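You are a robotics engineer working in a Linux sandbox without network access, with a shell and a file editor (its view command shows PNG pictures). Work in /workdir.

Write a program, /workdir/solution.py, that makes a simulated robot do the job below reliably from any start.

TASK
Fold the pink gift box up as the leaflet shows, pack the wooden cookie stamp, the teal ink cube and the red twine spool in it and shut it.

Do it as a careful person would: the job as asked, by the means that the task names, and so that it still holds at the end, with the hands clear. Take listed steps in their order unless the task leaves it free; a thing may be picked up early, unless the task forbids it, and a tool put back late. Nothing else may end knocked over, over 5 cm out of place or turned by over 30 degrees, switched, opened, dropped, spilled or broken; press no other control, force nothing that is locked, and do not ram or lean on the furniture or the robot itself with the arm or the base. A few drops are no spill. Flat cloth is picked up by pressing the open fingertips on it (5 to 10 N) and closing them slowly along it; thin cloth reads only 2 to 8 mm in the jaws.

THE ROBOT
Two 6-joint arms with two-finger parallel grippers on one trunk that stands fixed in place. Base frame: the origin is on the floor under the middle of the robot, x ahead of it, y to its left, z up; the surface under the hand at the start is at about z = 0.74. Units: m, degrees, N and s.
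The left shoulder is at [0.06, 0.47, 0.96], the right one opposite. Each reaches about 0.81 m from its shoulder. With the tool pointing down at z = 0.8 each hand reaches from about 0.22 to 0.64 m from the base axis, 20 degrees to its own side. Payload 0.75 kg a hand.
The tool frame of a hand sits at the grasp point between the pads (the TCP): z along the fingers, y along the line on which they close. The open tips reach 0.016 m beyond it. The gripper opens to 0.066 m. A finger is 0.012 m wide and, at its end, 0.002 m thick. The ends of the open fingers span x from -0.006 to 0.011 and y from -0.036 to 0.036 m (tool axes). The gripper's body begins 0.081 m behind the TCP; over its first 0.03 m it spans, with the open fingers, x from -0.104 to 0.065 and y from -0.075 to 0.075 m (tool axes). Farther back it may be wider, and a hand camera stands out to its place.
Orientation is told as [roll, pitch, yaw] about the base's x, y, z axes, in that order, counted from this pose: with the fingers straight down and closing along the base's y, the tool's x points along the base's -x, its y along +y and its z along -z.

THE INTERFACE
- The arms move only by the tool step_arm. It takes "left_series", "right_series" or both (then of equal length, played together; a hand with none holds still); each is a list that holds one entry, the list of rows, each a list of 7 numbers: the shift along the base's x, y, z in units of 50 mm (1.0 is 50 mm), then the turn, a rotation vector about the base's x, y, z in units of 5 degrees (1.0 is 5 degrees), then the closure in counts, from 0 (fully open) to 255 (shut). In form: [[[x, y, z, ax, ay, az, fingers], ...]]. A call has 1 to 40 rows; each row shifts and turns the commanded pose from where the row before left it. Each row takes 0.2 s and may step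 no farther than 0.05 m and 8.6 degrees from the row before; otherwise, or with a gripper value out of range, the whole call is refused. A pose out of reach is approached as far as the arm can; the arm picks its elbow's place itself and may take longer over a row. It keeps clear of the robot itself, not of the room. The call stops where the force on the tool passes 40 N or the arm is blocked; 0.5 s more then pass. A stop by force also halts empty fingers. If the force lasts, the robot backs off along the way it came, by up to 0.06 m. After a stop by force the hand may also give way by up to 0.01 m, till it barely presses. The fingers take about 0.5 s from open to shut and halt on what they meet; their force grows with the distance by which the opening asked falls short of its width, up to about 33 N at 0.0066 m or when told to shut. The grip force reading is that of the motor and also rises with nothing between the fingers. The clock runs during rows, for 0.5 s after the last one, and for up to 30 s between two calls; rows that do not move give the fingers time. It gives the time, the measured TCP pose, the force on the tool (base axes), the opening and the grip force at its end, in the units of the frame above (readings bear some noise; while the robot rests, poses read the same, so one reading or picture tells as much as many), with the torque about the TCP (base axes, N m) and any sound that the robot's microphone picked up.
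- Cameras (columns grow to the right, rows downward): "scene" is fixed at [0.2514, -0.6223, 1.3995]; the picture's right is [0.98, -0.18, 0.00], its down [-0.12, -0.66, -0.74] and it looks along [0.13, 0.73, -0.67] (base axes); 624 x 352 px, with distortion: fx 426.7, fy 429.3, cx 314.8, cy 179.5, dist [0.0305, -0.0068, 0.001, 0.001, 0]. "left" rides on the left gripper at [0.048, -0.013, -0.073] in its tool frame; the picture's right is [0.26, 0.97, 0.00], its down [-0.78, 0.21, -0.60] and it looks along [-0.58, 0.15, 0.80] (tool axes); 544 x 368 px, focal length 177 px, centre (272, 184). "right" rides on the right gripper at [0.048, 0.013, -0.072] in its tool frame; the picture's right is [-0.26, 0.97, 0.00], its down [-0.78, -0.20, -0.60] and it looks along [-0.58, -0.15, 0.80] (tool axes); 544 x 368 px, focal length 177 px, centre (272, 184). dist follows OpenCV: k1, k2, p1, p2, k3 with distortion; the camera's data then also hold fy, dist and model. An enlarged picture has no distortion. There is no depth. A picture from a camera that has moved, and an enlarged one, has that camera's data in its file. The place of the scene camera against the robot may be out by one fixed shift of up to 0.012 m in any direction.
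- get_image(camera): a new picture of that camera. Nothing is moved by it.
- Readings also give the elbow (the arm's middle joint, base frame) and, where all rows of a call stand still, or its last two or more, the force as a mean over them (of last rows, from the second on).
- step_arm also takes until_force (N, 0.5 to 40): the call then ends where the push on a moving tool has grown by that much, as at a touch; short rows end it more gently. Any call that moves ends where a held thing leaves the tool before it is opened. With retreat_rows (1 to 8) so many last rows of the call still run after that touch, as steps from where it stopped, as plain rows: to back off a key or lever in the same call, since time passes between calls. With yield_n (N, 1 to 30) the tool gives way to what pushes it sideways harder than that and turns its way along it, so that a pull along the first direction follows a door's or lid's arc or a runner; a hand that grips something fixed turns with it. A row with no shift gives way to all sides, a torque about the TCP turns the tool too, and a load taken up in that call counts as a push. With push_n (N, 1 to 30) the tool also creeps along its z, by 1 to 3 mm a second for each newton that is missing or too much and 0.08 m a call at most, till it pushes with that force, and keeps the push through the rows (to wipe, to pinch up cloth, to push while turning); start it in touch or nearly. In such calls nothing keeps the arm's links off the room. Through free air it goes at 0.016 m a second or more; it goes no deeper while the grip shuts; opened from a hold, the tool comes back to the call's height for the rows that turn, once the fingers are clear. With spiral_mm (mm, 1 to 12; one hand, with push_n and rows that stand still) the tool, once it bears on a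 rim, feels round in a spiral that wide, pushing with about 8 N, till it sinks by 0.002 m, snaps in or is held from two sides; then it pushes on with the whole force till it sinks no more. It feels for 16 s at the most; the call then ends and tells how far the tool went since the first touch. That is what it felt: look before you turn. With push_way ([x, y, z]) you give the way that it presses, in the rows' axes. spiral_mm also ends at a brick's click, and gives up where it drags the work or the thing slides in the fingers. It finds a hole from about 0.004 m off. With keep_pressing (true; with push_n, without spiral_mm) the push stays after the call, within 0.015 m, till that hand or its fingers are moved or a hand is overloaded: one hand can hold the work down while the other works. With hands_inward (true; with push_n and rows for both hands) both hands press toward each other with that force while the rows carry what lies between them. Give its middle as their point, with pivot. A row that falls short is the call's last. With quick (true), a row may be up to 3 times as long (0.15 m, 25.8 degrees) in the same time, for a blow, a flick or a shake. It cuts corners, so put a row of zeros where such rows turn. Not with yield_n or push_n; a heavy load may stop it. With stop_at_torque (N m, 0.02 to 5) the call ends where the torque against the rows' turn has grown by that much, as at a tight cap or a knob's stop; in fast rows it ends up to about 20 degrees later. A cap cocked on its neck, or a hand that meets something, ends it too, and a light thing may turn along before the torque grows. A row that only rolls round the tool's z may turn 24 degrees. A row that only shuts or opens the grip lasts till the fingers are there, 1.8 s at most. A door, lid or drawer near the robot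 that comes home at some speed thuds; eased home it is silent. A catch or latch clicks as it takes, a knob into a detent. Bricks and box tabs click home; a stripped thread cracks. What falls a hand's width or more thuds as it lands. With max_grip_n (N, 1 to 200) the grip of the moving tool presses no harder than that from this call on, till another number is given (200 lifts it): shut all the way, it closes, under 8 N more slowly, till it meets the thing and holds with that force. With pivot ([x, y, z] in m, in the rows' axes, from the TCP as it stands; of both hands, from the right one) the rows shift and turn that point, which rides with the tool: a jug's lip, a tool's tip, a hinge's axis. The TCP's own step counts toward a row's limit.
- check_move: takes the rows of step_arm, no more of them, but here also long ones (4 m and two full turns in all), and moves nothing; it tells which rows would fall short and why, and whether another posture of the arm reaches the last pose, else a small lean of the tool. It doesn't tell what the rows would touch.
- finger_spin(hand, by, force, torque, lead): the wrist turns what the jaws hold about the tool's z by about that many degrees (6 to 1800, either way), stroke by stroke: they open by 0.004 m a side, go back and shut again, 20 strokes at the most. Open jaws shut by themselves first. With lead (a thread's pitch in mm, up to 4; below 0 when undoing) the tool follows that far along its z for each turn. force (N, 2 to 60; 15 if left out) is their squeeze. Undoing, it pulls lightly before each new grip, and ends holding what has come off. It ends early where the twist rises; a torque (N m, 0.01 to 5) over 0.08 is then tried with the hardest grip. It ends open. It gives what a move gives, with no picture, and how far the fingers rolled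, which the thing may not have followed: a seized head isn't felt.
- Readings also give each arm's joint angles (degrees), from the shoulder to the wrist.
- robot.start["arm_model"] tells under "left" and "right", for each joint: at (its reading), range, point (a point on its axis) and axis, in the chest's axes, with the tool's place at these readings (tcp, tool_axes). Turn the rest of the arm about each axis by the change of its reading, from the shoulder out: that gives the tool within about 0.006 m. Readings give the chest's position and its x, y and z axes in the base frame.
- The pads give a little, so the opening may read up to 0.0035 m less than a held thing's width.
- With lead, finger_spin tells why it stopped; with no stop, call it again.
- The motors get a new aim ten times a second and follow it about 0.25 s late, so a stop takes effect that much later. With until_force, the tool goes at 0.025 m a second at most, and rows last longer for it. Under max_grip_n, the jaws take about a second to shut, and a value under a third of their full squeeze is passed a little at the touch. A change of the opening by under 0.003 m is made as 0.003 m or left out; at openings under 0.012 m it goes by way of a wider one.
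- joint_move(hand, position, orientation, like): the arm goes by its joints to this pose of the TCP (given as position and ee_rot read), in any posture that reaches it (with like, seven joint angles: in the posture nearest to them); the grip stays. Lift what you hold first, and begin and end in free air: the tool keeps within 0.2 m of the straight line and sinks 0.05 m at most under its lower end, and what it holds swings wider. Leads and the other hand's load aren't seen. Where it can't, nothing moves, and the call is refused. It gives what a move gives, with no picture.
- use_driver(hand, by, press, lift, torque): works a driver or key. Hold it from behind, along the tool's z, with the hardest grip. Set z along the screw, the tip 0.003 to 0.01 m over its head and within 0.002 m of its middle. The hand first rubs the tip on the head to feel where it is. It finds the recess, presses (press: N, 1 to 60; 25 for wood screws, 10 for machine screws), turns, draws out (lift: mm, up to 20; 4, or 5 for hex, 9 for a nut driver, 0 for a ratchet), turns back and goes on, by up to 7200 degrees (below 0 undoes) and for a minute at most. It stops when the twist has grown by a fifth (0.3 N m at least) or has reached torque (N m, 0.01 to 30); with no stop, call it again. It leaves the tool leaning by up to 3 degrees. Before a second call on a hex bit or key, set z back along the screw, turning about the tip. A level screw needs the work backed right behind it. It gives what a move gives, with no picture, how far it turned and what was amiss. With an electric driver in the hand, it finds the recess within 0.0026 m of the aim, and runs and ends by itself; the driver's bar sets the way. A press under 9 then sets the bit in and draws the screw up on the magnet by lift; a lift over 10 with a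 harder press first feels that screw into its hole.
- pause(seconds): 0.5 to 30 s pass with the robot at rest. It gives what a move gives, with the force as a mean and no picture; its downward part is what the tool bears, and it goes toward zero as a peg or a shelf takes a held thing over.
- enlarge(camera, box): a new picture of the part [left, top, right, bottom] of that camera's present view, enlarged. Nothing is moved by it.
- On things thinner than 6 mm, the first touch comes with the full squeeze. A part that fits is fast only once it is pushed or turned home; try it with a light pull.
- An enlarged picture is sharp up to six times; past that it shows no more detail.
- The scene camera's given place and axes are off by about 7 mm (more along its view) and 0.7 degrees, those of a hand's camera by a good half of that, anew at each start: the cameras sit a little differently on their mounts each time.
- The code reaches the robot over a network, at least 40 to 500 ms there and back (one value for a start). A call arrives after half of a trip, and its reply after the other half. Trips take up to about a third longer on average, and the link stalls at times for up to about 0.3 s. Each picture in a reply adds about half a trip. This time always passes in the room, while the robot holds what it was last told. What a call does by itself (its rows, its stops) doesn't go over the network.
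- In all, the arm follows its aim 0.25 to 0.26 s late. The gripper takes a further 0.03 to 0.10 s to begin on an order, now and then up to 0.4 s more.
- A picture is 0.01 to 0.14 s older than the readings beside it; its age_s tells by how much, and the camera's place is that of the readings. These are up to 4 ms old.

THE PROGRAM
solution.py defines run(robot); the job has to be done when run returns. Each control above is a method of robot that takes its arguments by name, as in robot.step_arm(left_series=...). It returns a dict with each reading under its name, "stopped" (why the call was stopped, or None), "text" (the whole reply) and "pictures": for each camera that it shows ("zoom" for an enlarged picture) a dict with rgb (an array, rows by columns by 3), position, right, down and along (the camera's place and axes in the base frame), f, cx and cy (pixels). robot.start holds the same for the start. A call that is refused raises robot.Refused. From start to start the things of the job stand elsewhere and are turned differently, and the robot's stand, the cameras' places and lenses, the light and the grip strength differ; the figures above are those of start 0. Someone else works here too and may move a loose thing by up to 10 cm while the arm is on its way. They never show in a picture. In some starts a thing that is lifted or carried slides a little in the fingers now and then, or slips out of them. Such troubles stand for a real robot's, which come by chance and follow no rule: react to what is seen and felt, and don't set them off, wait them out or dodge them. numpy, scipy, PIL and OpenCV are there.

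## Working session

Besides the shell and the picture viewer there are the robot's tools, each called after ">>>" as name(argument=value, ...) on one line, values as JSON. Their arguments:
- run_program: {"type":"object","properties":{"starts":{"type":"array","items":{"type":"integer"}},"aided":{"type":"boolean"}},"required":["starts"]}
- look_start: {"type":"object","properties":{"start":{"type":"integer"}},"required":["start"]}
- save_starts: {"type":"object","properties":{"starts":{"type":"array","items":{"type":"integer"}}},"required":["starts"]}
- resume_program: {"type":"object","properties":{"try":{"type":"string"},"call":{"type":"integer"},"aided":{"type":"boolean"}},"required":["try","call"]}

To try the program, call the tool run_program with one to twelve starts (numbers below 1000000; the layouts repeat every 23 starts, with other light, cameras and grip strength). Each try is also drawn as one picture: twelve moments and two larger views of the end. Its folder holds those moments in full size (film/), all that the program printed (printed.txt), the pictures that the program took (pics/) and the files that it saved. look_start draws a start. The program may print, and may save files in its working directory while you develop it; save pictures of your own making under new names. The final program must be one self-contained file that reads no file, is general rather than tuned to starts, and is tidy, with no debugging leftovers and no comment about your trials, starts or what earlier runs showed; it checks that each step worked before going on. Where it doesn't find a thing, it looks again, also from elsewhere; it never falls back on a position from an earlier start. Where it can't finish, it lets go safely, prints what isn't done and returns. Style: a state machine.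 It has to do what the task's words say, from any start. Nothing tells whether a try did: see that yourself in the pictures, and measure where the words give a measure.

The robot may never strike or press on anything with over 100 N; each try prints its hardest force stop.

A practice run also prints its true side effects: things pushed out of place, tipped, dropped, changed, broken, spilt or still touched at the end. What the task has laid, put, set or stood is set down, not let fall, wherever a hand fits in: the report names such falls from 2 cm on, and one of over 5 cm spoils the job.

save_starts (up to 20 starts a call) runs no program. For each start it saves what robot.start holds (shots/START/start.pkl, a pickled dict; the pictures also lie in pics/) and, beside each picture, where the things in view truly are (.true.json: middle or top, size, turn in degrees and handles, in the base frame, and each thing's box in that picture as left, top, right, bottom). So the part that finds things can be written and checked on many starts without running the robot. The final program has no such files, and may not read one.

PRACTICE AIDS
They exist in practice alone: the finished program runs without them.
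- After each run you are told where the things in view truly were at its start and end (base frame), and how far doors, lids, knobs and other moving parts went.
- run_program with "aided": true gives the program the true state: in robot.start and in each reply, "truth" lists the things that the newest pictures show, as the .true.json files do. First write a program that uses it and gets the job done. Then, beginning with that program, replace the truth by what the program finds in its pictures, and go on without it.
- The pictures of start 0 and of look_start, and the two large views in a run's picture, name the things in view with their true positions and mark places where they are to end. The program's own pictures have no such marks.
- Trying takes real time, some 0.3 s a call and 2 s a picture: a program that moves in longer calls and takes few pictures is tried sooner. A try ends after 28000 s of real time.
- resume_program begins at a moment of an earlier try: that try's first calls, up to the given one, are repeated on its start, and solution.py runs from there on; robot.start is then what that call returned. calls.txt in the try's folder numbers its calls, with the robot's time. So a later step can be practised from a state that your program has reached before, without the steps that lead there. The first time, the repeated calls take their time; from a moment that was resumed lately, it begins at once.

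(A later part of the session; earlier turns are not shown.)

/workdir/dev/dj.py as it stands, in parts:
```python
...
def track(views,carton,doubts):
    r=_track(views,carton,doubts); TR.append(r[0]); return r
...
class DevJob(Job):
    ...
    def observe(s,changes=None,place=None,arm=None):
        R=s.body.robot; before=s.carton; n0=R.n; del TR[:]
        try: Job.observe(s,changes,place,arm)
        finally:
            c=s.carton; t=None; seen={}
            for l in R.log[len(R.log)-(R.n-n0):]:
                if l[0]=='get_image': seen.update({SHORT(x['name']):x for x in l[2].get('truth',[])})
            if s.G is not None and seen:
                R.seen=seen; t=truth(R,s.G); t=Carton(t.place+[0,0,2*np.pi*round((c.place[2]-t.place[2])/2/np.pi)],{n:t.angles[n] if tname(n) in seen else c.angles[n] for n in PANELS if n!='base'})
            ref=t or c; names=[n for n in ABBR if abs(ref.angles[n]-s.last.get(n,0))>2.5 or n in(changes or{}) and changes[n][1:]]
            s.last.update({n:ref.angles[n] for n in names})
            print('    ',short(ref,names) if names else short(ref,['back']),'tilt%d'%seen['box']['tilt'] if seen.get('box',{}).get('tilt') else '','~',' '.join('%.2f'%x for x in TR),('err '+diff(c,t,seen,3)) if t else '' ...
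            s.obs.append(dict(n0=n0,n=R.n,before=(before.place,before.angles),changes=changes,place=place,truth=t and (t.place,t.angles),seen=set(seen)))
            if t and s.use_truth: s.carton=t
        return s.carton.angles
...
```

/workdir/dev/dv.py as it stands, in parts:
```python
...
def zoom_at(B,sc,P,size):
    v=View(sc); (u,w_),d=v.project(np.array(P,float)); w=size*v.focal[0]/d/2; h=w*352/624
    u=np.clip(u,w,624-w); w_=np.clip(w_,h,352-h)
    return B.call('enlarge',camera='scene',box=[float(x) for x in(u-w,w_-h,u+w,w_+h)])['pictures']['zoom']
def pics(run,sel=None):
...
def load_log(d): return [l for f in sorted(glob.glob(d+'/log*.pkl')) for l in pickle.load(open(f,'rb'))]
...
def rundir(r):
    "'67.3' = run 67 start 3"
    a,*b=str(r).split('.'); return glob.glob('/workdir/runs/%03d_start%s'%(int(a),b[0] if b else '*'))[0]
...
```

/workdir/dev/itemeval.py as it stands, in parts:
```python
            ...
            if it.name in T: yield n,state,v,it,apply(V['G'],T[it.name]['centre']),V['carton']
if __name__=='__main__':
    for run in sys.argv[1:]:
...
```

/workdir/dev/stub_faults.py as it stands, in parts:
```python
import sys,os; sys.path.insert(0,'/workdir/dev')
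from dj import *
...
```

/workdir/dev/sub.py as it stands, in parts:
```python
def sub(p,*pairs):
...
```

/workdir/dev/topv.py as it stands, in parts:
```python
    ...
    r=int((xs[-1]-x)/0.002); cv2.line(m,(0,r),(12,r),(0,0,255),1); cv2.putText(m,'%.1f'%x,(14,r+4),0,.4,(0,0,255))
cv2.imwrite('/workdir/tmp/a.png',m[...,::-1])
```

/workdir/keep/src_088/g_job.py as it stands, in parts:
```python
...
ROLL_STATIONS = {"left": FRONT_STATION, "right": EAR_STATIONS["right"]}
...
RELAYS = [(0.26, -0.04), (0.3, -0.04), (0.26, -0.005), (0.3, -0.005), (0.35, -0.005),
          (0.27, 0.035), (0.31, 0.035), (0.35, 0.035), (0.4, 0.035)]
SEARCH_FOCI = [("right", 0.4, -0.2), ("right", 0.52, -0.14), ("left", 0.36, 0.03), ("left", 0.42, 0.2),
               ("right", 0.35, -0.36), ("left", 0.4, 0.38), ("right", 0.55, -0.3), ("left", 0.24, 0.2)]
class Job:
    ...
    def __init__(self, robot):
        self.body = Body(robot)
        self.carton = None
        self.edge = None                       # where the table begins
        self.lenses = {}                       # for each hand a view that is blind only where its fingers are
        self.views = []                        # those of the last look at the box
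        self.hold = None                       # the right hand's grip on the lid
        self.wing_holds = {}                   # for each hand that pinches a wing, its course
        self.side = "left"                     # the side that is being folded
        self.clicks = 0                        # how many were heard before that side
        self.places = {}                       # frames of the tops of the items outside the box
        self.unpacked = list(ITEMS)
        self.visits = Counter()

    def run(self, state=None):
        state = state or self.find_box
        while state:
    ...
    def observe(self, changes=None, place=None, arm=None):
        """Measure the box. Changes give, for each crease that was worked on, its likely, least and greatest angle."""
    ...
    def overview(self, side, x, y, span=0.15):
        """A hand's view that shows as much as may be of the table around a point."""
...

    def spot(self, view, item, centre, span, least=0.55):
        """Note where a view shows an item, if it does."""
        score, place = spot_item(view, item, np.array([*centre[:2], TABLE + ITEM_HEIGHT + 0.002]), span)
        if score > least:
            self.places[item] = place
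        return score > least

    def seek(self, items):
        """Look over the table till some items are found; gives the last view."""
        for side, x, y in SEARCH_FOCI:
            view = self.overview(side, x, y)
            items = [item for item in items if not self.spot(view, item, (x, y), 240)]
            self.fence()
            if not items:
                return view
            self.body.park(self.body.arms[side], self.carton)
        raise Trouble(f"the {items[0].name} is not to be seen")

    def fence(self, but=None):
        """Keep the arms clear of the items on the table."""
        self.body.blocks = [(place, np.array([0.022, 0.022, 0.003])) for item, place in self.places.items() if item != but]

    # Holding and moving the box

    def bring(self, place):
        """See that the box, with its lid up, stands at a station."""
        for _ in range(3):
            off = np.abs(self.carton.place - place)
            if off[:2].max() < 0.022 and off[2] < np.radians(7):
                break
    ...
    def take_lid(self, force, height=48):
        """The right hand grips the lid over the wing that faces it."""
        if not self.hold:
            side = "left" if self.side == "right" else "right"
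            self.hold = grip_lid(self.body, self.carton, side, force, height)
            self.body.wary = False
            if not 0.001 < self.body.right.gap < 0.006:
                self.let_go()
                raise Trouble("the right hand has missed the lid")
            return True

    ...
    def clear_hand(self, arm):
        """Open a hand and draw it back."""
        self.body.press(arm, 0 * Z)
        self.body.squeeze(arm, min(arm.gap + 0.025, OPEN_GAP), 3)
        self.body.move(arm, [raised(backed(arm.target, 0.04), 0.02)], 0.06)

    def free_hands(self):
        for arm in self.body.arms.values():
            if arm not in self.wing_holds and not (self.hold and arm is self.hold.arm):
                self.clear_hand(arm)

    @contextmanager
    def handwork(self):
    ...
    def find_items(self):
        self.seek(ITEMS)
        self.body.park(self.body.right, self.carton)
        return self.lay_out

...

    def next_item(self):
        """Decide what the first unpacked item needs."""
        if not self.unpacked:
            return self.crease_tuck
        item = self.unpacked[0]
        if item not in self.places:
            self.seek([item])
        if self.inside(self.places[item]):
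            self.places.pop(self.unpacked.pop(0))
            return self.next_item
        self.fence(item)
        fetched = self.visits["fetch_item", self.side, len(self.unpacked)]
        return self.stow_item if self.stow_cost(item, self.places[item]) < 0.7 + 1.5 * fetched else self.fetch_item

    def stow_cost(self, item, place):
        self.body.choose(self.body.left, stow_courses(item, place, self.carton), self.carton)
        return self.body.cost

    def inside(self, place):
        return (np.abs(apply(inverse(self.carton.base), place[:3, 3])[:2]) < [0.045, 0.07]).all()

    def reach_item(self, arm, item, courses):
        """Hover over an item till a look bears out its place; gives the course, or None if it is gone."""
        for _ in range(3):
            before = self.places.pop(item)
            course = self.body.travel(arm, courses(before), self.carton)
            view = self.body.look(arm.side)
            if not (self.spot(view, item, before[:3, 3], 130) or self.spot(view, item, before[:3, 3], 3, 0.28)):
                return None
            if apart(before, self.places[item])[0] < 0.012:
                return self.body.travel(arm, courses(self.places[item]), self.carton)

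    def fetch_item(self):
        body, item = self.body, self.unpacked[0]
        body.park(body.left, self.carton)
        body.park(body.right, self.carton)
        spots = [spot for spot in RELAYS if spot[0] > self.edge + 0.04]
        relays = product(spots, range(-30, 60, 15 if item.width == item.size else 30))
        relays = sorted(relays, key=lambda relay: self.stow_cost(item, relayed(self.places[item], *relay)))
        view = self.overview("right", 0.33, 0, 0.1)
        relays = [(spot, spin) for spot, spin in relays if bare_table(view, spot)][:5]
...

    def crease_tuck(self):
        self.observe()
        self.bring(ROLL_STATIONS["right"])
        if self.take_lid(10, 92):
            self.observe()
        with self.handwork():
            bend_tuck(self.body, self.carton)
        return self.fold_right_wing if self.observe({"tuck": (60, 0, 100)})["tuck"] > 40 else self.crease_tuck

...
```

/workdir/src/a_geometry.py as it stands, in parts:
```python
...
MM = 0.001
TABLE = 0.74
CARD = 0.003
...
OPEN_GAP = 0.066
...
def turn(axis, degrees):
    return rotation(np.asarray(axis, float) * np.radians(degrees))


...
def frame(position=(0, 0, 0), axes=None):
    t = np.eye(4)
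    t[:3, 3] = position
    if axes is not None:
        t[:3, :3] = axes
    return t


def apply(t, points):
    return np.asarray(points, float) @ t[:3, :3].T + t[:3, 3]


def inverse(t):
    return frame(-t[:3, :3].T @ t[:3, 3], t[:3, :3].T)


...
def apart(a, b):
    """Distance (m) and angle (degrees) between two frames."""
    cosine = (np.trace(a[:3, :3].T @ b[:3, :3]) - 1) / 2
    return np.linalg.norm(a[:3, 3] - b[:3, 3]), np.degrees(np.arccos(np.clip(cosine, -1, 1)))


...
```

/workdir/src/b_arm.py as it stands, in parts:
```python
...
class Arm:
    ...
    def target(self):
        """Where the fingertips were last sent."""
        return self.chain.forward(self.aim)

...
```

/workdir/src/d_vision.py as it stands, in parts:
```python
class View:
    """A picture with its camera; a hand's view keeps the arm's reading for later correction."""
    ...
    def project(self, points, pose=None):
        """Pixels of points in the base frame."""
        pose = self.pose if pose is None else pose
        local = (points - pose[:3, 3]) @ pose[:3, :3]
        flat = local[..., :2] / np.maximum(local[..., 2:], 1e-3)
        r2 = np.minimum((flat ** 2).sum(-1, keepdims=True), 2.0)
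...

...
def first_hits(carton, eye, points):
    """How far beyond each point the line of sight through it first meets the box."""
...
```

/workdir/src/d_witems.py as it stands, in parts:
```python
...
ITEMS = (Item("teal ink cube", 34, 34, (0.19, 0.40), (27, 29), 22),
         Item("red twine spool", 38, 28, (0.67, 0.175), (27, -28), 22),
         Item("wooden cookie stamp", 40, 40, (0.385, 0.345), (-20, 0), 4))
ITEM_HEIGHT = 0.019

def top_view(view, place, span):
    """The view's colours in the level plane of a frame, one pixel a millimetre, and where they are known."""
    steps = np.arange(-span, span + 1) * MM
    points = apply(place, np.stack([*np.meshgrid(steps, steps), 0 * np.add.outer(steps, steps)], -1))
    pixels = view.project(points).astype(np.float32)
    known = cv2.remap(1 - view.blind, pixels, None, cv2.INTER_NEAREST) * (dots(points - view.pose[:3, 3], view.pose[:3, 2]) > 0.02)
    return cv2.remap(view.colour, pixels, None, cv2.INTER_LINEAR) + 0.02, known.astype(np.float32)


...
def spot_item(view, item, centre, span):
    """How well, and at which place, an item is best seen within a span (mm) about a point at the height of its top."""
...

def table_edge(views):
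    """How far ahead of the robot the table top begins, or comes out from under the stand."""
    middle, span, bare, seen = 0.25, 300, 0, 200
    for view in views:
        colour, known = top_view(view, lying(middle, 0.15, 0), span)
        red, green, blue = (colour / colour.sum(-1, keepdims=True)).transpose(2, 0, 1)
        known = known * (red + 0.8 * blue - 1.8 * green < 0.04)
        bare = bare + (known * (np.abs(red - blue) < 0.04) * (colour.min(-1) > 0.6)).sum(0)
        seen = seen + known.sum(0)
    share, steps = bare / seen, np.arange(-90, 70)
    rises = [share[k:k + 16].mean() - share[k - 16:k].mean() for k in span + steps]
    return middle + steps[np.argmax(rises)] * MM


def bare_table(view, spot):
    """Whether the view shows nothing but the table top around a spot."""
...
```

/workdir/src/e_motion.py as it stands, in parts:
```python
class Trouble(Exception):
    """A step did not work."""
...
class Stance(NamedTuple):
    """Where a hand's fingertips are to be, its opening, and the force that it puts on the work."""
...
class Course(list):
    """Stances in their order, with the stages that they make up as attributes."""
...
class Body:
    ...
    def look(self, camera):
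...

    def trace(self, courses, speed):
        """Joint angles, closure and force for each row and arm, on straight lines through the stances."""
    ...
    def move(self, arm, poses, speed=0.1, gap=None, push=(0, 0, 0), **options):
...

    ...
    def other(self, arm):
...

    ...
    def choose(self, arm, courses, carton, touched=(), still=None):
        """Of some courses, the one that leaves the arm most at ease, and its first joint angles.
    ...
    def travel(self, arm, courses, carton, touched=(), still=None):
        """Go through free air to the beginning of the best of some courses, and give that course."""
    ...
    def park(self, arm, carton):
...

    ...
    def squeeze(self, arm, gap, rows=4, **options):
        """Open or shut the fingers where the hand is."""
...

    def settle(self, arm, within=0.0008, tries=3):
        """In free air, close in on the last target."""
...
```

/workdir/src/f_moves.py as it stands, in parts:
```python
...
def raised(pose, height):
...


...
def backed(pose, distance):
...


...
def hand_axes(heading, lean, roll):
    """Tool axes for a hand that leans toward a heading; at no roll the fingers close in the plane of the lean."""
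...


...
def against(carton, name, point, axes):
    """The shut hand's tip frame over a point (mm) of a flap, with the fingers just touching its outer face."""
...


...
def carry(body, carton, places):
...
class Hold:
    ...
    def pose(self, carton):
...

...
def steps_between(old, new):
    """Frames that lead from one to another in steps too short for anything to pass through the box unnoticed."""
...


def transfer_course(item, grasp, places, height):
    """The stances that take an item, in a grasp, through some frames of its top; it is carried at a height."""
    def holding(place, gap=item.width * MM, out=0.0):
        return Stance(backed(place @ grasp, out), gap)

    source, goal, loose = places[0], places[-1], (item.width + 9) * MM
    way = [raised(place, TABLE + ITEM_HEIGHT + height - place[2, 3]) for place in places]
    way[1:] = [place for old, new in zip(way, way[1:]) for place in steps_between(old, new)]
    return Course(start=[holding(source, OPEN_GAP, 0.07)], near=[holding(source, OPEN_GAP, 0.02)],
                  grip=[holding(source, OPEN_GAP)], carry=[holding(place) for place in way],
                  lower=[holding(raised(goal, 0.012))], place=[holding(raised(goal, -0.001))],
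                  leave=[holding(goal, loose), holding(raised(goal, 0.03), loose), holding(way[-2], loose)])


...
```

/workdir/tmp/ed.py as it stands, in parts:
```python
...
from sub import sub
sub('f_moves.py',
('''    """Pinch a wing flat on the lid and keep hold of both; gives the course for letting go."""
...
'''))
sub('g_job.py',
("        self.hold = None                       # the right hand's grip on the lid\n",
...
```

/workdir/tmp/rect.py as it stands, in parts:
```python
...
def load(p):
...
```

```bash
cd /workdir; for s in 47 42 30; do echo == $s; awk '/fetch_item/{f=1} f' runs/088_start$s/trace.txt | cut -c1-200 | (if [ $s = 42 ]; then tail -42 | head -30; else head -26; fi); done; sed -n 169,185p dev/dv.py
```

```text
== 47
[467 933s] fetch_item
     cube 1.10 [ 324. -246.] err -0 -0 yaw 2 tilt0
     right [300. -40.] post 0.00 (d0.49 pitch35 slack27) 
[489 973s] stow_item
     lid=-0 |363 221 -188  ~ 0.98 err 0.5 -1.5 0.2 Lt80:+5 Li99:-4
     cube 1.11 [300. -40.] err 1 -0 yaw -5 tilt0
     left [333. 195.] post 0.12 (d0.54 pitch45 slack22) left inner/fing64@19:9 left top/fing64@19:9 base/fing10@18:10
  [503] row 14 (left hand): the held thing left the tool
     cube 0.09 [364.  32.] err -0 14 yaw -1 tilt180
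     cube 0.11 [352.  10.] err -12 -8 yaw 23 tilt180
     cube 0.34 [368. -16.] err 3 -34 yaw 8 tilt180
     cube 0.20 [355.  29.] err -9 10 yaw 5 tilt180
     cube 0.03 [356.  20.] err -8 2 yaw 2 tilt180
     cube 0.00 [ 268. -117.] err -96 -135 yaw -7 tilt180
     cube 0.00 [148. 128.] err -216 110 yaw -7 tilt180
     cube 0.48 [368. -17.] err 4 -36 yaw -28 tilt180
     cube 0.26 [366.  44.] err 1 26 yaw -43 tilt180
next_item: the teal ink cube is not to be seen
     B=90 |363 221 -188  ~ 0.99 err 0.1 -2.0 0.2 Lt80:+5 Li99:-4
     cube 0.13 [352.   9.] err -12 -9 yaw -43 tilt180
     cube 0.35 [366. -14.] err 2 -33 yaw -7 tilt180
     cube 0.24 [355.  28.] err -9 9 yaw 2 tilt180
     cube 0.05 [353.  19.] err -12 1 yaw -22 tilt180
     cube 0.00 [ 262. -109.] err -103 -127 yaw -7 tilt180
     cube 0.00 [148. 128.] err -216 110 yaw -7 tilt180
     cube 0.50 [367. -17.] err 3 -35 yaw -28 tilt180
== 42
     stamp 1.33 [ 492. -165.] err -2 -1 yaw 3 tilt0
fault: transfer
     right [270.  35.] post 0.00 (d0.50 pitch40 slack25) stand/rail@17:12
     stamp 0.96 [358. -56.] err -3 1 yaw 0 tilt0
[575 1169s] stow_item
     B=90 |356 223 -187  ~ 0.97 err 2.0 1.5 0.3 
  cost 2.2 left [] post 0.52 (d0.57 pitch56 slack12) other/rail@3:-3 front/fing64@21:-3
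  [579] REACH row 25: the arm would meet the other arm; short by 0.011 m and 2.0 degrees)
stow_item: a hand fell short of its way
     B=90 |356 223 -187  ~ 0.94 err 2.4 1.4 0.2 
     stamp 0.96 [358. -56.] err -3 1 yaw 0 tilt0
[593 1199s] stow_item
     B=90 |356 223 -187  ~ 0.96 err 2.3 1.6 0.2 
  cost 2.2 left [] post 0.52 (d0.57 pitch56 slack12) front/fing64@21:-3 other/rail@3:-3
  [597] REACH row 25: the arm would meet the other arm; short by 0.011 m and 2.0 degrees)
stow_item: a hand fell short of its way
     B=90 |356 223 -187  ~ 0.94 err 2.2 1.5 0.2 
     stamp 0.96 [358. -56.] err -3 1 yaw 3 tilt0
[611 1227s] stow_item
     B=90 |356 223 -187  ~ 0.95 err 2.5 1.6 0.2 
  cost 2.2 left [] post 0.50 (d0.57 pitch56 slack12) front/fing64@22:-3 other/rail@3:-2
  [615] REACH row 25: the arm would meet the other arm; short by 0.017 m and 3.0 degrees)
stow_item: a hand fell short of its way
     B=90 |356 223 -187  ~ 0.95 err 2.2 1.4 0.2 
     stamp 0.92 [358. -56.] err -3 1 yaw 0 tilt0
[629 1256s] stow_item
     B=90 |356 223 -187  ~ 0.96 err 2.4 1.3 0.2 
  cost 2.3 left [] post 0.52 (d0.57 pitch56 slack12) front/fing64@21:-3 other/rail@3:-3
  [633] REACH row 25: the arm would meet the other arm; short by 0.013 m and 2.0 degrees)
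stow_item: a hand fell short of its way
== 30
[459 991s] fetch_item
     cube 1.13 [ 475. -134.] err 1 3 yaw 1 tilt0
     right [300. -40.] post 0.00 (d0.49 pitch30 slack26) 
[482 1039s] stow_item
     lid=-0 |361 223 -188  ~ 0.99 err 1.5 -0.4 0.3 Lt80:+5 Li99:-4
     cube 1.14 [302. -45.] err 3 -1 yaw -3 tilt0
fault: transfer
     left [332. 197.] post 0.10 (d0.54 pitch53 slack19) left inner/fing64@19:10 left top/fing64@19:10 base/fing10@18:10
     cube 0.36 [343.  89.] err -16 -6 yaw 0 tilt90
     cube 0.00 [ 148. -452.] err -210 -546 yaw 0 tilt90
     cube 0.56 [354. 106.] err -4 12 yaw -42 tilt90
[511 1101s] fetch_item
  cost 3.5 right [] post 0.02 (d0.52 pitch19 slack17) left wing/fing84@1:-9 left outer/fing46@2:-2 stand/body@9:-1
     cube 0.76 [367. 104.] err 9 10 yaw 24 tilt90
  cost 2.2 right [] post 1.13 (d0.58 pitch56 slack4) left outer/fing10@2:-0 left top/fing46@2:3 left front ear/fing10@2:4
     cube 0.46 [352.  97.] err -7 3 yaw -36 tilt90
     cube 0.43 [361.  99.] err 2 5 yaw 0 tilt90
     right [300. -40.] post 0.04 (d0.53 pitch29 slack16) 
     cube 0.00 [ 148. -452.] err -213 -548 yaw 0 tilt90
     cube 0.57 [356. 108.] err -5 11 yaw -42 tilt90
[539 1177s] fetch_item
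  cost 4.0 right [] post 0.03 (d0.52 pitch19 slack17) left wing/fing84@1:-10 left outer/fing46@2:-5 stand/body@9:-1
     cube 0.89 [370. 106.] err 9 10 yaw 21 tilt90
  cost 2.2 right [] post 0.98 (d0.57 pitch53 slack5) left outer/fing10@2:-1 left front ear/fing10@2:3 left top/fing46@2:3
     cube 0.47 [355.  99.] err -7 3 yaw -33 tilt90
     cube 0.43 [364. 101.] err 2 5 yaw 0 tilt90
def transfer(body,arm,item,course):
    J=next(f.f_locals['self'] for f in map(sys._getframe,(1,2,3,4,5,6,7)) if 'self' in f.f_locals); print('    ',arm.side,(course.place[0].pose[:2,3]*1e3).round(),why(body,arm,course,J.carton)); return _transfer(body,arm,item,course)
```

```bash
cd /workdir; cat > dev/crop.py <<'P'
"""crop.py run item first last [max]: crops around an item's true place in the run's pictures"""
import sys; sys.path.insert(0,'/workdir/dev')
from dv import *
def crops(run,item,a,b,n=6):
    L=load_log(rundir(run)); out=[]
    for k,(nm,kw,r) in enumerate(L):
        if nm=='get_image' and a<=k<=b:
            t=[x for x in r.get('truth',[]) if item in x['name']]
            if not t: continue
            p=r['pictures'][kw['camera']]; v=View(p); c=v.project(np.array(t[0]['centre'])); d=np.linalg.norm(np.array(t[0]['centre'])-v.pose[:3,3]); h=int(177*.05/d)
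            if not(0<c[0]<544 and 0<c[1]<368): continue
            im=cv2.resize(cv2.getRectSubPix(p['rgb'],(2*h,2*h),tuple(map(float,c))),(200,200),interpolation=cv2.INTER_CUBIC)
            cv2.putText(im,'%s %d t%d'%(run,k,t[0]['tilt']),(2,12),0,.4,(0,0,255)); out.append(im)
    return (out+[np.zeros((200,200,3),np.uint8)]*n)[:n]
if __name__=='__main__':
    A=sys.argv[1:]; rows=[np.hstack(crops(A[i],A[i+1],int(A[i+2]),int(A[i+3]))) for i in range(0,len(A),4)]
    cv2.imwrite('/workdir/tmp/a.png',np.vstack(rows)[...,::-1])
P
python3 dev/crop.py 88.47 cube 480 560 88.30 cube 495 560 88.38 spool 500 600 88.42 stamp 550 600; python3 - <<'P'
import json,glob
f=sorted(glob.glob('/workdir/shots/1/**/*.true.json',recursive=True))[0]
for t in json.load(open(f)) if isinstance(json.load(open(f)),list) else json.load(open(f)).get('things'):
    if 'gift' not in t['name']: print(t)
P
```

```text
{'name': 'wooden cookie stamp', 'centre': [0.381, -0.301, 0.753], 'size': [0.04, 0.04, 0.019], 'yaw': 43.0, 'tilt': 0, 'foot_top_z': [0.744, 0.763], 'box': [35, 81, 80, 115]}
{'name': 'teal ink cube', 'centre': [0.329, -0.246, 0.753], 'size': [0.034, 0.034, 0.018], 'yaw': 43.0, 'tilt': 0, 'foot_top_z': [0.744, 0.762], 'box': [65, 58, 103, 89]}
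{'name': 'red twine spool', 'centre': [0.278, -0.192, 0.753], 'size': [0.038, 0.038, 0.019], 'yaw': 43.0, 'tilt': 0, 'foot_top_z': [0.744, 0.763], 'box': [95, 30, 132, 62]}
{'name': 'narrow kit tray', 'centre': [0.329, -0.246, 0.745], 'size': [0.1, 0.25, 0.01], 'yaw': 43.0, 'tilt': 0, 'foot_top_z': [0.74, 0.75], 'box': [14, 0, 164, 134]}
```

View /workdir/tmp/a.png

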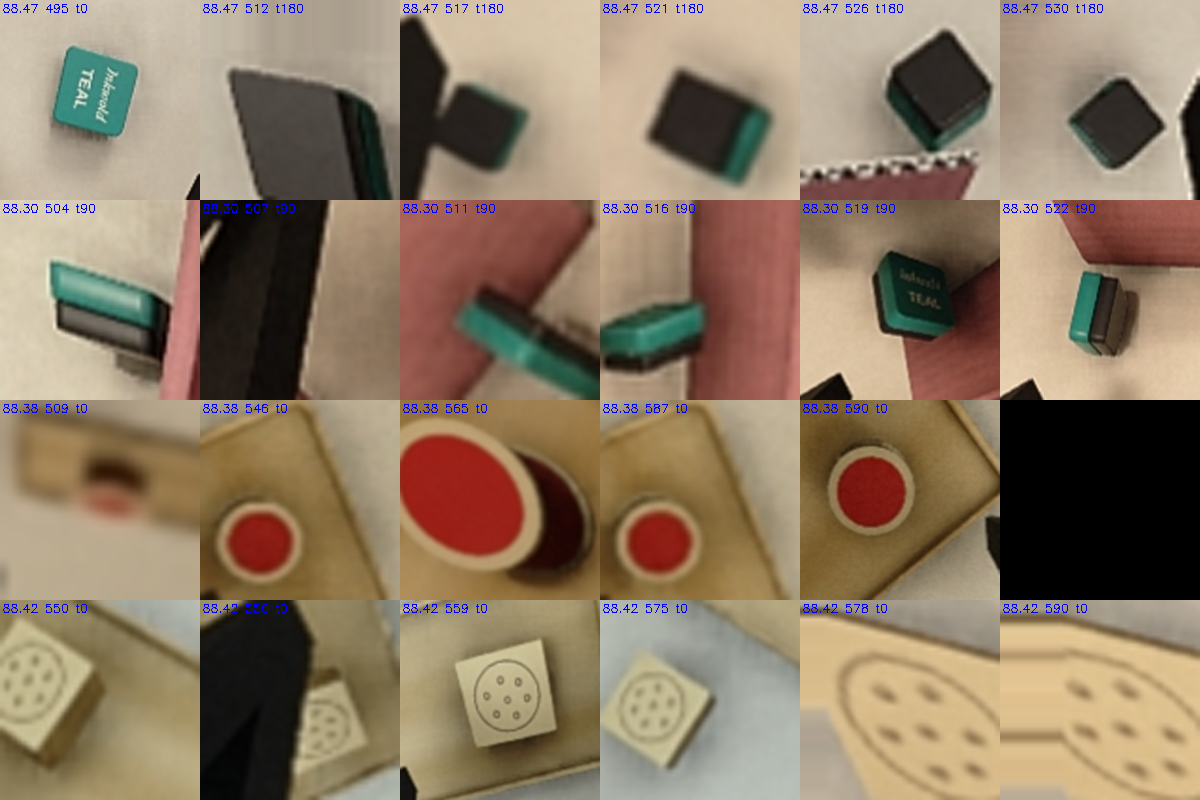

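```bash
cd /workdir; python3 - <<'P'
import glob,re,collections
C=collections.defaultdict(list)
for d in sorted(glob.glob('runs/08[3-8]_*')):
    f=[x for x in (d+'/trace.txt',d+'/printed.txt') if glob.glob(x)][0]; st=''
    for l in open(f):
        m=re.match(r'\[\d+ \d+s\] (\w+)',l)
        if m: st=m[1]
        for key in('left the tool','not where','force on the tool','blocked','would meet the other',"robot's body"):
            if key in l: C[key,st].append(d[6:].replace('_start','.'))
for k,v in sorted(C.items()): print(k,len(v),sorted(set(v))[:14])
print(len(glob.glob('runs/08[3-8]_*')))
P
sed -n '/^class Arm/,$p' src/b_arm.py
```

```text
('force on the tool', 'raise_back') 2 ['84.11']
('force on the tool', 'shut_lid') 1 ['87.25']
('left the tool', '') 1 ['85.32']
('left the tool', 'crease_front') 6 ['83.4', '84.16', '86.26', '86.27', '86.40', '86.41']
('left the tool', 'crease_wing') 48 ['83.10', '83.2', '83.4', '83.6', '83.7', '83.9', '84.11', '84.13', '84.14', '84.15', '84.16', '84.19', '84.32', '84.33']
('left the tool', 'fetch_item') 2 ['88.36', '88.42']
('left the tool', 'raise_back') 1 ['84.32']
('left the tool', 'roll_side') 19 ['83.10', '83.7', '84.15', '86.11', '86.23', '86.24', '86.26', '87.30', '87.32', '87.34', '87.39', '87.49', '87.52', '88.38']
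('left the tool', 'shut_lid') 14 ['84.16', '84.33', '86.14', '86.24', '86.27', '86.28', '86.29', '86.35', '86.41', '87.52', '87.55', '87.63', '88.39', '88.56']
('left the tool', 'stow_item') 1 ['88.47']
('not where', 'raise_back') 5 ['84.11', '84.32']
("robot's body", 'raise_back') 1 ['84.32']
('would meet the other', 'erect_front') 29 ['88.25', '88.30', '88.34', '88.38', '88.39', '88.47', '88.56']
('would meet the other', 'stow_item') 5 ['88.42']
51
class Arm:
    """One arm: its calibration, its commanded pose and the play of its joints."""

    FRICTION = np.radians([0.2, 0.58, 0.45, 0.15, 0.1, 0.22])
    STIFFNESS = np.array([100, 390, 300, 60, 70, 20])

    def __init__(self, start, side):
        self.side = side
        self.chain = Chain(start, side)
        self.offset = np.zeros(6)              # true joint angles less the readings
        self.mount = np.zeros(6)               # shift and turn of the camera on its mount
        self.read(start)
        self.command = frame(self.chain.forward(self.q - self.chain.droop(self.q))[:3, 3], DOWN)
        self.sag = np.zeros(6)                 # lead of the command that the model misses
        self.sense = np.zeros(6)               # which way each joint last went
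        self.aim = self.q + self.offset
        self.strain = np.zeros(6)
        self.push = np.zeros(3)
        self.grip = 0
        self.astray = True                     # the command is not known exactly, as after a stop

    def read(self, reply):
        angles = Rotation.from_euler("xyz", reply[self.side + "_ee_rot"], degrees=True)
        self.reading = frame(reply[self.side + "_position"], angles.as_matrix() @ DOWN) @ frame(TIP)
        coarse = np.radians(reply[self.side + "_joint angles"])[Chain.JOINTS]
        pose, jac = self.chain.jacobian(coarse)
        miss = self.reading[:3, 3] - pose[:3, 3]
        self.q = coarse + jac[:3].T @ np.linalg.solve(jac[:3] @ jac[:3].T + 1e-4 * np.eye(3), miss)
        self.gap = reply[self.side + "_finger_gap"]
        self.force = np.array(reply[self.side + "_ft_force"])

    @property
    def rest_pose(self):
        return frame([0.3, 0.4 if self.side == "left" else -0.3, 0.98], DOWN)

    @property
    def pose(self):
        """Where the fingertips truly are."""
        return self.chain.forward(self.q + self.offset)

    @property
    def target(self):
        """Where the fingertips were last sent."""
        return self.chain.forward(self.aim)

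    def lead(self, aim, grip, push):
        """Aim at these true joint angles, this closure and this force on the work; gives the TCP pose to command."""
        strain = self.chain.jacobian(aim)[1][:3].T @ push / self.STIFFNESS
        moved = aim + strain - self.aim - self.strain
        self.sense = np.clip(self.sense + moved / np.radians(0.06), -1, 1)
        self.aim, self.strain, self.grip, self.push = aim, strain, grip, push
        lead = self.sag + strain + self.sense * self.FRICTION - self.chain.droop(aim)
        return self.chain.forward(aim - self.offset + lead) @ frame(-TIP)

    def row(self, aim, grip, push):
        """The step_arm row toward such an aim; what one row cannot hold is left for the next."""
        old, new = self.command @ frame(-TIP), self.lead(aim, grip, push)
        distance, angle = apart(old, new)
        new = blend(old, new, 1 / max(1, distance / 0.049, angle / 8.4))
        self.command = new @ frame(TIP)
        shift = (new[:3, 3] - old[:3, 3]) / 0.05
        spin = np.degrees(rotvec(new[:3, :3] @ old[:3, :3].T)) / 5
        return [float(v) for v in np.r_[shift, spin]] + [int(round(grip))]

    def learn_sag(self, share):
        """After a move through free air, take up what the joints still lack."""
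        self.sag = np.clip(self.sag + share * (self.aim - self.offset - self.q), -0.015, 0.015)

    def restart(self, sunk):
        """After a stop the command is the pose of that moment, from which the arm has sunk by a share of its droop."""
        self.command = self.chain.forward(self.q - sunk * self.chain.droop(self.q))
        self.aim, self.astray = self.q + self.offset, True
        self.sense, self.strain, self.push = np.zeros(6), np.zeros(6), np.zeros(3)
```

```bash
cd /workdir; python3 - <<'P'
import sys; sys.path.insert(0,'dev')
from sub import sub
sub('d_witems.py',
 ('''def top_view(''','''def bulk(item, place):
    """For an item with its top at a place, the width at which it is gripped and its height; it may stand on its edge."""
    return (ITEM_HEIGHT, item.width * MM) if place[2, 3] > TABLE + 0.029 else (item.width * MM, ITEM_HEIGHT)


def top_view('''),
 ('''def table_edge(''','''def foreign(view, item, carton, middle, span):
    """A top view with 0.5 for colours that an item may have, -0.5 for others, and 0 where it would be hidden."""
    colour, known = top_view(view, frame(middle), span)
    red, green, blue = (colour / colour.sum(-1, keepdims=True)).transpose(2, 0, 1)
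    pink = (red + 0.8 * blue - 1.8 * green > 0.05) & (red < 0.57)
    pale = (green - red < 0.06) & (colour.max(-1) > 0.5) & ((red - blue < 0.07) | ("teal" in item.name))
    steps = np.arange(-span, span + 1, 2) * MM
    points = middle + np.array(list(product(steps, steps, [0])))[:, [1, 0, 2]]
    hidden = (first_hits(carton, view.pose[:3, 3], points) < -0.004).reshape(len(steps), -1)
    hidden = cv2.resize(hidden.astype(np.float32), known.shape)
    return known * np.where(pink | pale, (hidden - 1) / 2, 0.5).astype(np.float32)


def outline(view, item, middle, yaw, edgewise):
    """Weights for a top view: the silhouette of an item counts for it, a border against."""
    square = item.width == item.size
    radius = item.width * MM / np.sqrt(2 if square else 4)
    corners = np.array([turn(Z, angle) @ [radius, 0, s * ITEM_HEIGHT / 2]
                        for angle in range(45, 405, 90 if square else 20) for s in (1, -1)])
    lift = TABLE + 0.002 + (item.width * MM if edgewise else ITEM_HEIGHT) / 2 - middle[2]
    corners, eye = corners @ (turn(Z, yaw) @ turn(X, 90 * edgewise)).T + lift * Z, view.pose[:3, 3] - middle
    flat = (eye + (corners - eye) * eye[2] / (eye[2] - corners[:, 2:]))[:, :2] / MM + 60
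    inside = cv2.fillConvexPoly(np.zeros((121, 121), np.float32), cv2.convexHull(np.round(flat).astype(np.int32)), 1)
    border = cv2.dilate(inside, np.ones((11, 11))) - inside
    return inside / inside.sum() - border / max(border.sum(), 1)


def spot_block(views, item, carton, centre, span, taken):
    """How well, and at which place, the last of some views shows an item that may have fallen on any face.
    The others help to tell which face; places that are taken do not count."""
    def best(middle, shapes):
        signs, options = [foreign(view, item, carton, middle, 76) for view in views], []
        for yaw, edgewise in shapes:
            fits = np.array([cv2.filter2D(sign, -1, outline(view, item, middle, yaw, edgewise))[60:-60, 60:-60]
                             for view, sign in zip(views, signs)])
            joint = np.maximum(fits, 0.3).sum(0)
            row, column = np.unravel_index(joint.argmax(), joint.shape)
            options.append((joint.max(), fits[-1, row, column], middle + [(column - 16) * MM, (row - 16) * MM, 0], yaw, edgewise))
        return max(options, key=lambda option: option[0])[1:]

    centre = np.array([*centre[:2], TABLE + 0.012])
    sign = foreign(views[-1], item, carton, centre, span + 36)
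    blobs = (cv2.blur(sign, (21, 21)) - cv2.blur(sign, (71, 71)))[36:-36, 36:-36]
    steps = np.arange(-span, span + 1) * MM
    points, found = centre + np.stack([*np.meshgrid(steps, steps), 0 * blobs], -1), []
    for _ in range(4):
        for point in (*taken, *(option[1] for option in found)):
            blobs[np.linalg.norm((points - point)[..., :2], axis=-1) < 0.028] = -1
        middle = points[np.unravel_index(blobs.argmax(), blobs.shape)]
        found.append(best(middle, [*product(range(0, 90, 15), [False]), *product(range(0, 180, 15), [True])]))
    free = [option for option in found if all(np.linalg.norm((option[1] - point)[:2]) > 0.02 for point in taken)]
    _, middle, yaw, edgewise = max(free or found, key=lambda option: option[0])
    score, middle, yaw, edgewise = best(middle, product(range(yaw - 12, yaw + 13, 3), [edgewise]))
    top = TABLE + 0.002 + (item.width * MM if edgewise else ITEM_HEIGHT)
    return score * bool(free), frame([*middle[:2], top], turn(Z, yaw))


def table_edge('''))
sub('f_moves.py',
 (('def transfer_course(',None),'''def transfer_course(item, grasp, places, height, slack=0.032):
    """The stances that take an item, in a grasp, through some frames of its top; it is carried at a height."""
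    def holding(place, slack=0.0, out=0.0):
        return Stance(backed(place @ grasp, out), min(width + slack, OPEN_GAP))

    source, goal, (width, tall) = places[0], places[-1], bulk(item, places[0])
    way = [raised(place, TABLE + tall + height - place[2, 3]) for place in places]
    way[1:] = [place for old, new in zip(way, way[1:]) for place in steps_between(old, new)]
    return Course(start=[holding(source, OPEN_GAP, 0.07)], near=[holding(source, slack, 0.02)],
                  grip=[holding(source, slack)], carry=[holding(place) for place in way],
                  lower=[holding(raised(goal, 0.012))], place=[holding(raised(goal, -0.001))],
                  leave=[holding(place, 0.009) for place in (goal, raised(goal, 0.03), way[-2])])


def grasp_at(heading, lean, hand):
    """Tip frame, in that of an item's top, with the fingers level on two sides of it."""
    return frame([0, 0, -0.011], hand_axes(heading, lean, 90 * hand))


def headings(item, place):
    return range(0, 360, 180 if bulk(item, place)[1] > ITEM_HEIGHT else 90 if item.width == item.size else 30)


def fetch_courses(item, source, relays):
    """The right hand brings an item to one of some relays: spots on the table, each with a turn of the item."""
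    for relay, heading, lean, hand in product(relays, headings(item, source), (0, 15, 28, 40), (1, -1)):
        yield transfer_course(item, grasp_at(heading, lean, hand), [source, relayed(item, source, *relay)], 0.036)


def relayed(item, source, spot, spin):
    return frame([*spot, TABLE + bulk(item, source)[1]], turn(Z, spin) @ source[:3, :3])


def inside(carton, place):
    return (np.abs(apply(inverse(carton.base), place[:3, 3])[:2]) < [0.052, 0.08]).all()


def stow_courses(item, source, carton):
    """The left hand sets an item on its spot in the box, leaning toward the front and clear of the lid."""
    def at(x, y):
        return carton.base @ frame([x * MM, y * MM, CARD + bulk(item, source)[1]], turn(Z, 180 - heading))

    side, (x, y) = np.sign(apply(inverse(carton.base), source[:3, 3])[1]), item.spot
    ways = product(([(x - 50, side * 100)], [(x - 50, side * 150)]), (0, 7), [0.032])
    if inside(carton, source):
        ways = product([[]], (-10, 0, 7, 14), (0.018, 0.01))
    for (bends, more, slack), heading, hand in product(ways, headings(item, source), (1, -1)):
        places = [source, *(at(*point) for point in (*bends, (x - 15, y), (x, y)))]
        yield transfer_course(item, grasp_at(heading, item.lean + more, hand), places, 0.078, slack)


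def transfer(body, arm, course):
    """Tells whether an item was in the fingers up to its goal. Where its way is barred, it is taken back."""
    def holds():
        return abs(arm.gap - course.carry[0].gap) < 0.007

    body.go({arm: course.near}, 0.08)
    body.settle(arm)
    body.go({arm: course.grip}, 0.04)
    body.squeeze(arm, 0, 6, max_grip_n=25)
    way = [stance.pose for stance in course.grip + course.carry + course.lower]
    try:
        for stretch in (way[1:-1], way[-1:]):
            if holds():
                body.move(arm, stretch, 0.09)
    except Trouble:
        if holds():
            body.move(arm, way[np.argmin([apart(pose, arm.pose)[0] for pose in way])::-1], 0.06)
        raise
    if not holds():
        body.squeeze(arm, course.grip[0].gap, 3)
        body.move(arm, [raised(arm.target, max(TABLE + 0.1 - arm.target[2, 3], 0))])
        return False
    body.settle(arm)
    body.move(arm, [course.place[0].pose], 0.03)
    body.squeeze(arm, course.leave[0].gap, 4)
    body.go({arm: course.leave}, 0.08)
    return True
'''))
sub('g_job.py',
 ('''        self.unpacked = list(ITEMS)
''','''        self.unpacked = list(ITEMS)
        self.tumbled = set()                   # items that may lie on any face
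        self.sightings = []                    # the looks for those since an item was last handled
        self.set_down = False                  # whether the present item lies as a hand has put it
'''),
 (('''    def spot(self''','''    def fence('''),'''    def spot(self, view, item, centre, span, least=0.55):
        """Note where a view shows an item, if it does."""
        score, place = spot_item(view, item, np.array([*centre[:2], TABLE + ITEM_HEIGHT + 0.002]), span)
        if item in self.tumbled and view not in self.sightings:
            view.blind = self.lenses[view.arm].blind
            self.sightings.append(view)
        if item in self.tumbled and score < 0.95:
            taken = [apply(self.carton.base, np.r_[other.spot, 0] * MM) for other in ITEMS if other not in self.unpacked]
            taken += [spot[:3, 3] for other, spot in self.places.items() if other != item]
            block = spot_block(self.sightings[-3:], item, self.carton, centre, span, taken)
            score, place = block if block[0] > least else (score, place)
        if score > least:
            self.places[item] = place
        return score > least

    def seek(self, items):
        """Look over the table till some items are found."""
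        for side, x, y in SEARCH_FOCI:
            view = self.overview(side, x, y)
            items = [item for item in items if not self.spot(view, item, (x, y), 240)]
            self.fence()
            if items or side == "right":
                self.body.park(self.body.arms[side], self.carton)
            if not items:
                return
        self.tumbled.update(items)
        raise Trouble(f"the {items[0].name} is not to be seen")

'''),
 ('''        self.seek(ITEMS)
        self.body.park(self.body.right, self.carton)
''','''        self.seek(ITEMS)
'''),
 ('''            side = "left" if self.side == "right" else "right"
''','''            side = "left" if self.side == "right" else "right"
            self.body.park(self.body.left, self.carton)
'''),
 ('''                self.clear_hand(arm)

    @contextmanager''','''                with suppress(Trouble):
                    self.clear_hand(arm)

    @contextmanager'''),
 (('''    def next_item(''','''    def crease_tuck('''),'''    def next_item(self):
        """Decide what the first unpacked item needs. One that has fallen into the box is set down properly, if it can be."""
        if not self.unpacked:
            return self.crease_tuck
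        item = self.unpacked[0]
        if item not in self.places:
            self.seek([item])
        place = self.places[item]
        self.fence(item)
        if inside(self.carton, place):
            tries = self.visits["stow_item", self.side, len(self.unpacked)]
            if not self.set_down and tries < self.TRIES and self.stow_cost(item, place) < 12:
                return self.stow_item
            self.places.pop(self.unpacked.pop(0))
            self.set_down = False
            return self.next_item
        if self.set_down or (cost := self.stow_cost(item, place)) < 0.7:
            return self.stow_item
        self.body.choose(self.body.right, fetch_courses(item, place, [(RELAYS[1], 0)]), self.carton)
        return self.stow_item if cost < self.body.cost else self.fetch_item

    def stow_cost(self, item, place):
        self.body.choose(self.body.left, stow_courses(item, place, self.carton), self.carton)
        return self.body.cost

    def reach_item(self, arm, item, courses):
        """Hover over an item till a look bears out its place; gives the course, or None if it is elsewhere."""
        self.set_down = False
        for _ in range(3):
            before = self.places.pop(item)
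            course = self.body.travel(arm, courses(before), self.carton)
            view = self.body.look(arm.side)
            if not (self.spot(view, item, before[:3, 3], 130) or self.spot(view, item, before[:3, 3], 4, 0.28)):
                return None
            if apart(before, self.places[item])[0] > 0.04:
                return None
            if apart(before, self.places[item])[0] < 0.012:
                return self.body.travel(arm, courses(self.places[item]), self.carton)

    def move_item(self, arm, item, course):
        """Take an item along a course, and note where it is if that has worked."""
        grasp, self.sightings = inverse(self.places.pop(item)) @ course.grip[0].pose, []
        self.set_down = transfer(self.body, arm, course)
        if self.set_down:
            self.places[item] = course.leave[0].pose @ inverse(grasp)
        else:
            self.tumbled.add(item)

    def fetch_item(self):
        body, item = self.body, self.unpacked[0]
        body.park(body.left, self.carton)
        body.park(body.right, self.carton)
        spots = [spot for spot in RELAYS if spot[0] > self.edge + 0.04]
        relays = product(spots, range(-30, 60, 15 if item.width == item.size else 30))
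        relays = sorted(relays, key=lambda relay: self.stow_cost(item, relayed(item, self.places[item], *relay)))
        view = self.overview("right", 0.33, 0, 0.1)
        relays = [(spot, spin) for spot, spin in relays if bare_table(view, spot)][:5]
        if not relays:
            raise Trouble("there is no free spot between the hands")
        if course := self.reach_item(body.right, item, lambda place: fetch_courses(item, place, relays)):
            self.move_item(body.right, item, course)
        body.park(body.right, self.carton)
        return self.next_item

    def stow_item(self):
        body, item = self.body, self.unpacked[0]
        self.observe()
        self.bring(ROLL_STATIONS["right"])
        if course := self.reach_item(body.left, item, lambda place: stow_courses(item, place, self.carton)):
            self.move_item(body.left, item, course)
            self.places.pop(item, None)
            view = self.overview("left", *apply(self.carton.base, [-0.02, 0, 0])[:2], 0.06)
            if track([view], self.carton, {})[0] < 0.6:
                self.observe()
            self.spot(view, item, self.carton.place, 130)
        return self.next_item

'''))
P
head -20 src/a_geometry.py; grep -n "transfer" dev/*.py | cut -c1-150
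```

```text
import re
from collections import Counter
from contextlib import contextmanager
from copy import copy
from itertools import product
from typing import NamedTuple

import cv2
import numpy as np
from scipy.ndimage import map_coordinates
from scipy.spatial.distance import cdist
from scipy.spatial.transform import Rotation

MM = 0.001
TABLE = 0.74
CARD = 0.003
SIDES = ("left", "right")
X, Y, Z = np.eye(3)
DOWN = np.diag([-1.0, 1.0, -1.0])          # tool axes with the fingers straight down
TIP = np.array([0.0025, 0.0, 0.016])       # middle of the fingertips in the tool frame
dev/dry.py:28:            a.gap=st['transfer'].f_locals['item'].width*MM if 'transfer' in st else next((g for n,g in dict(pinch_up=.062,flatten_wing=.
dev/dv.py:168:_transfer=transfer
dev/dv.py:169:def transfer(body,arm,item,course):
dev/dv.py:170:    J=next(f.f_locals['self'] for f in map(sys._getframe,(1,2,3,4,5,6,7)) if 'self' in f.f_locals); print('    ',arm.side,(course.place[
dev/faults.py:30:    once('transfer',f,nth)
```

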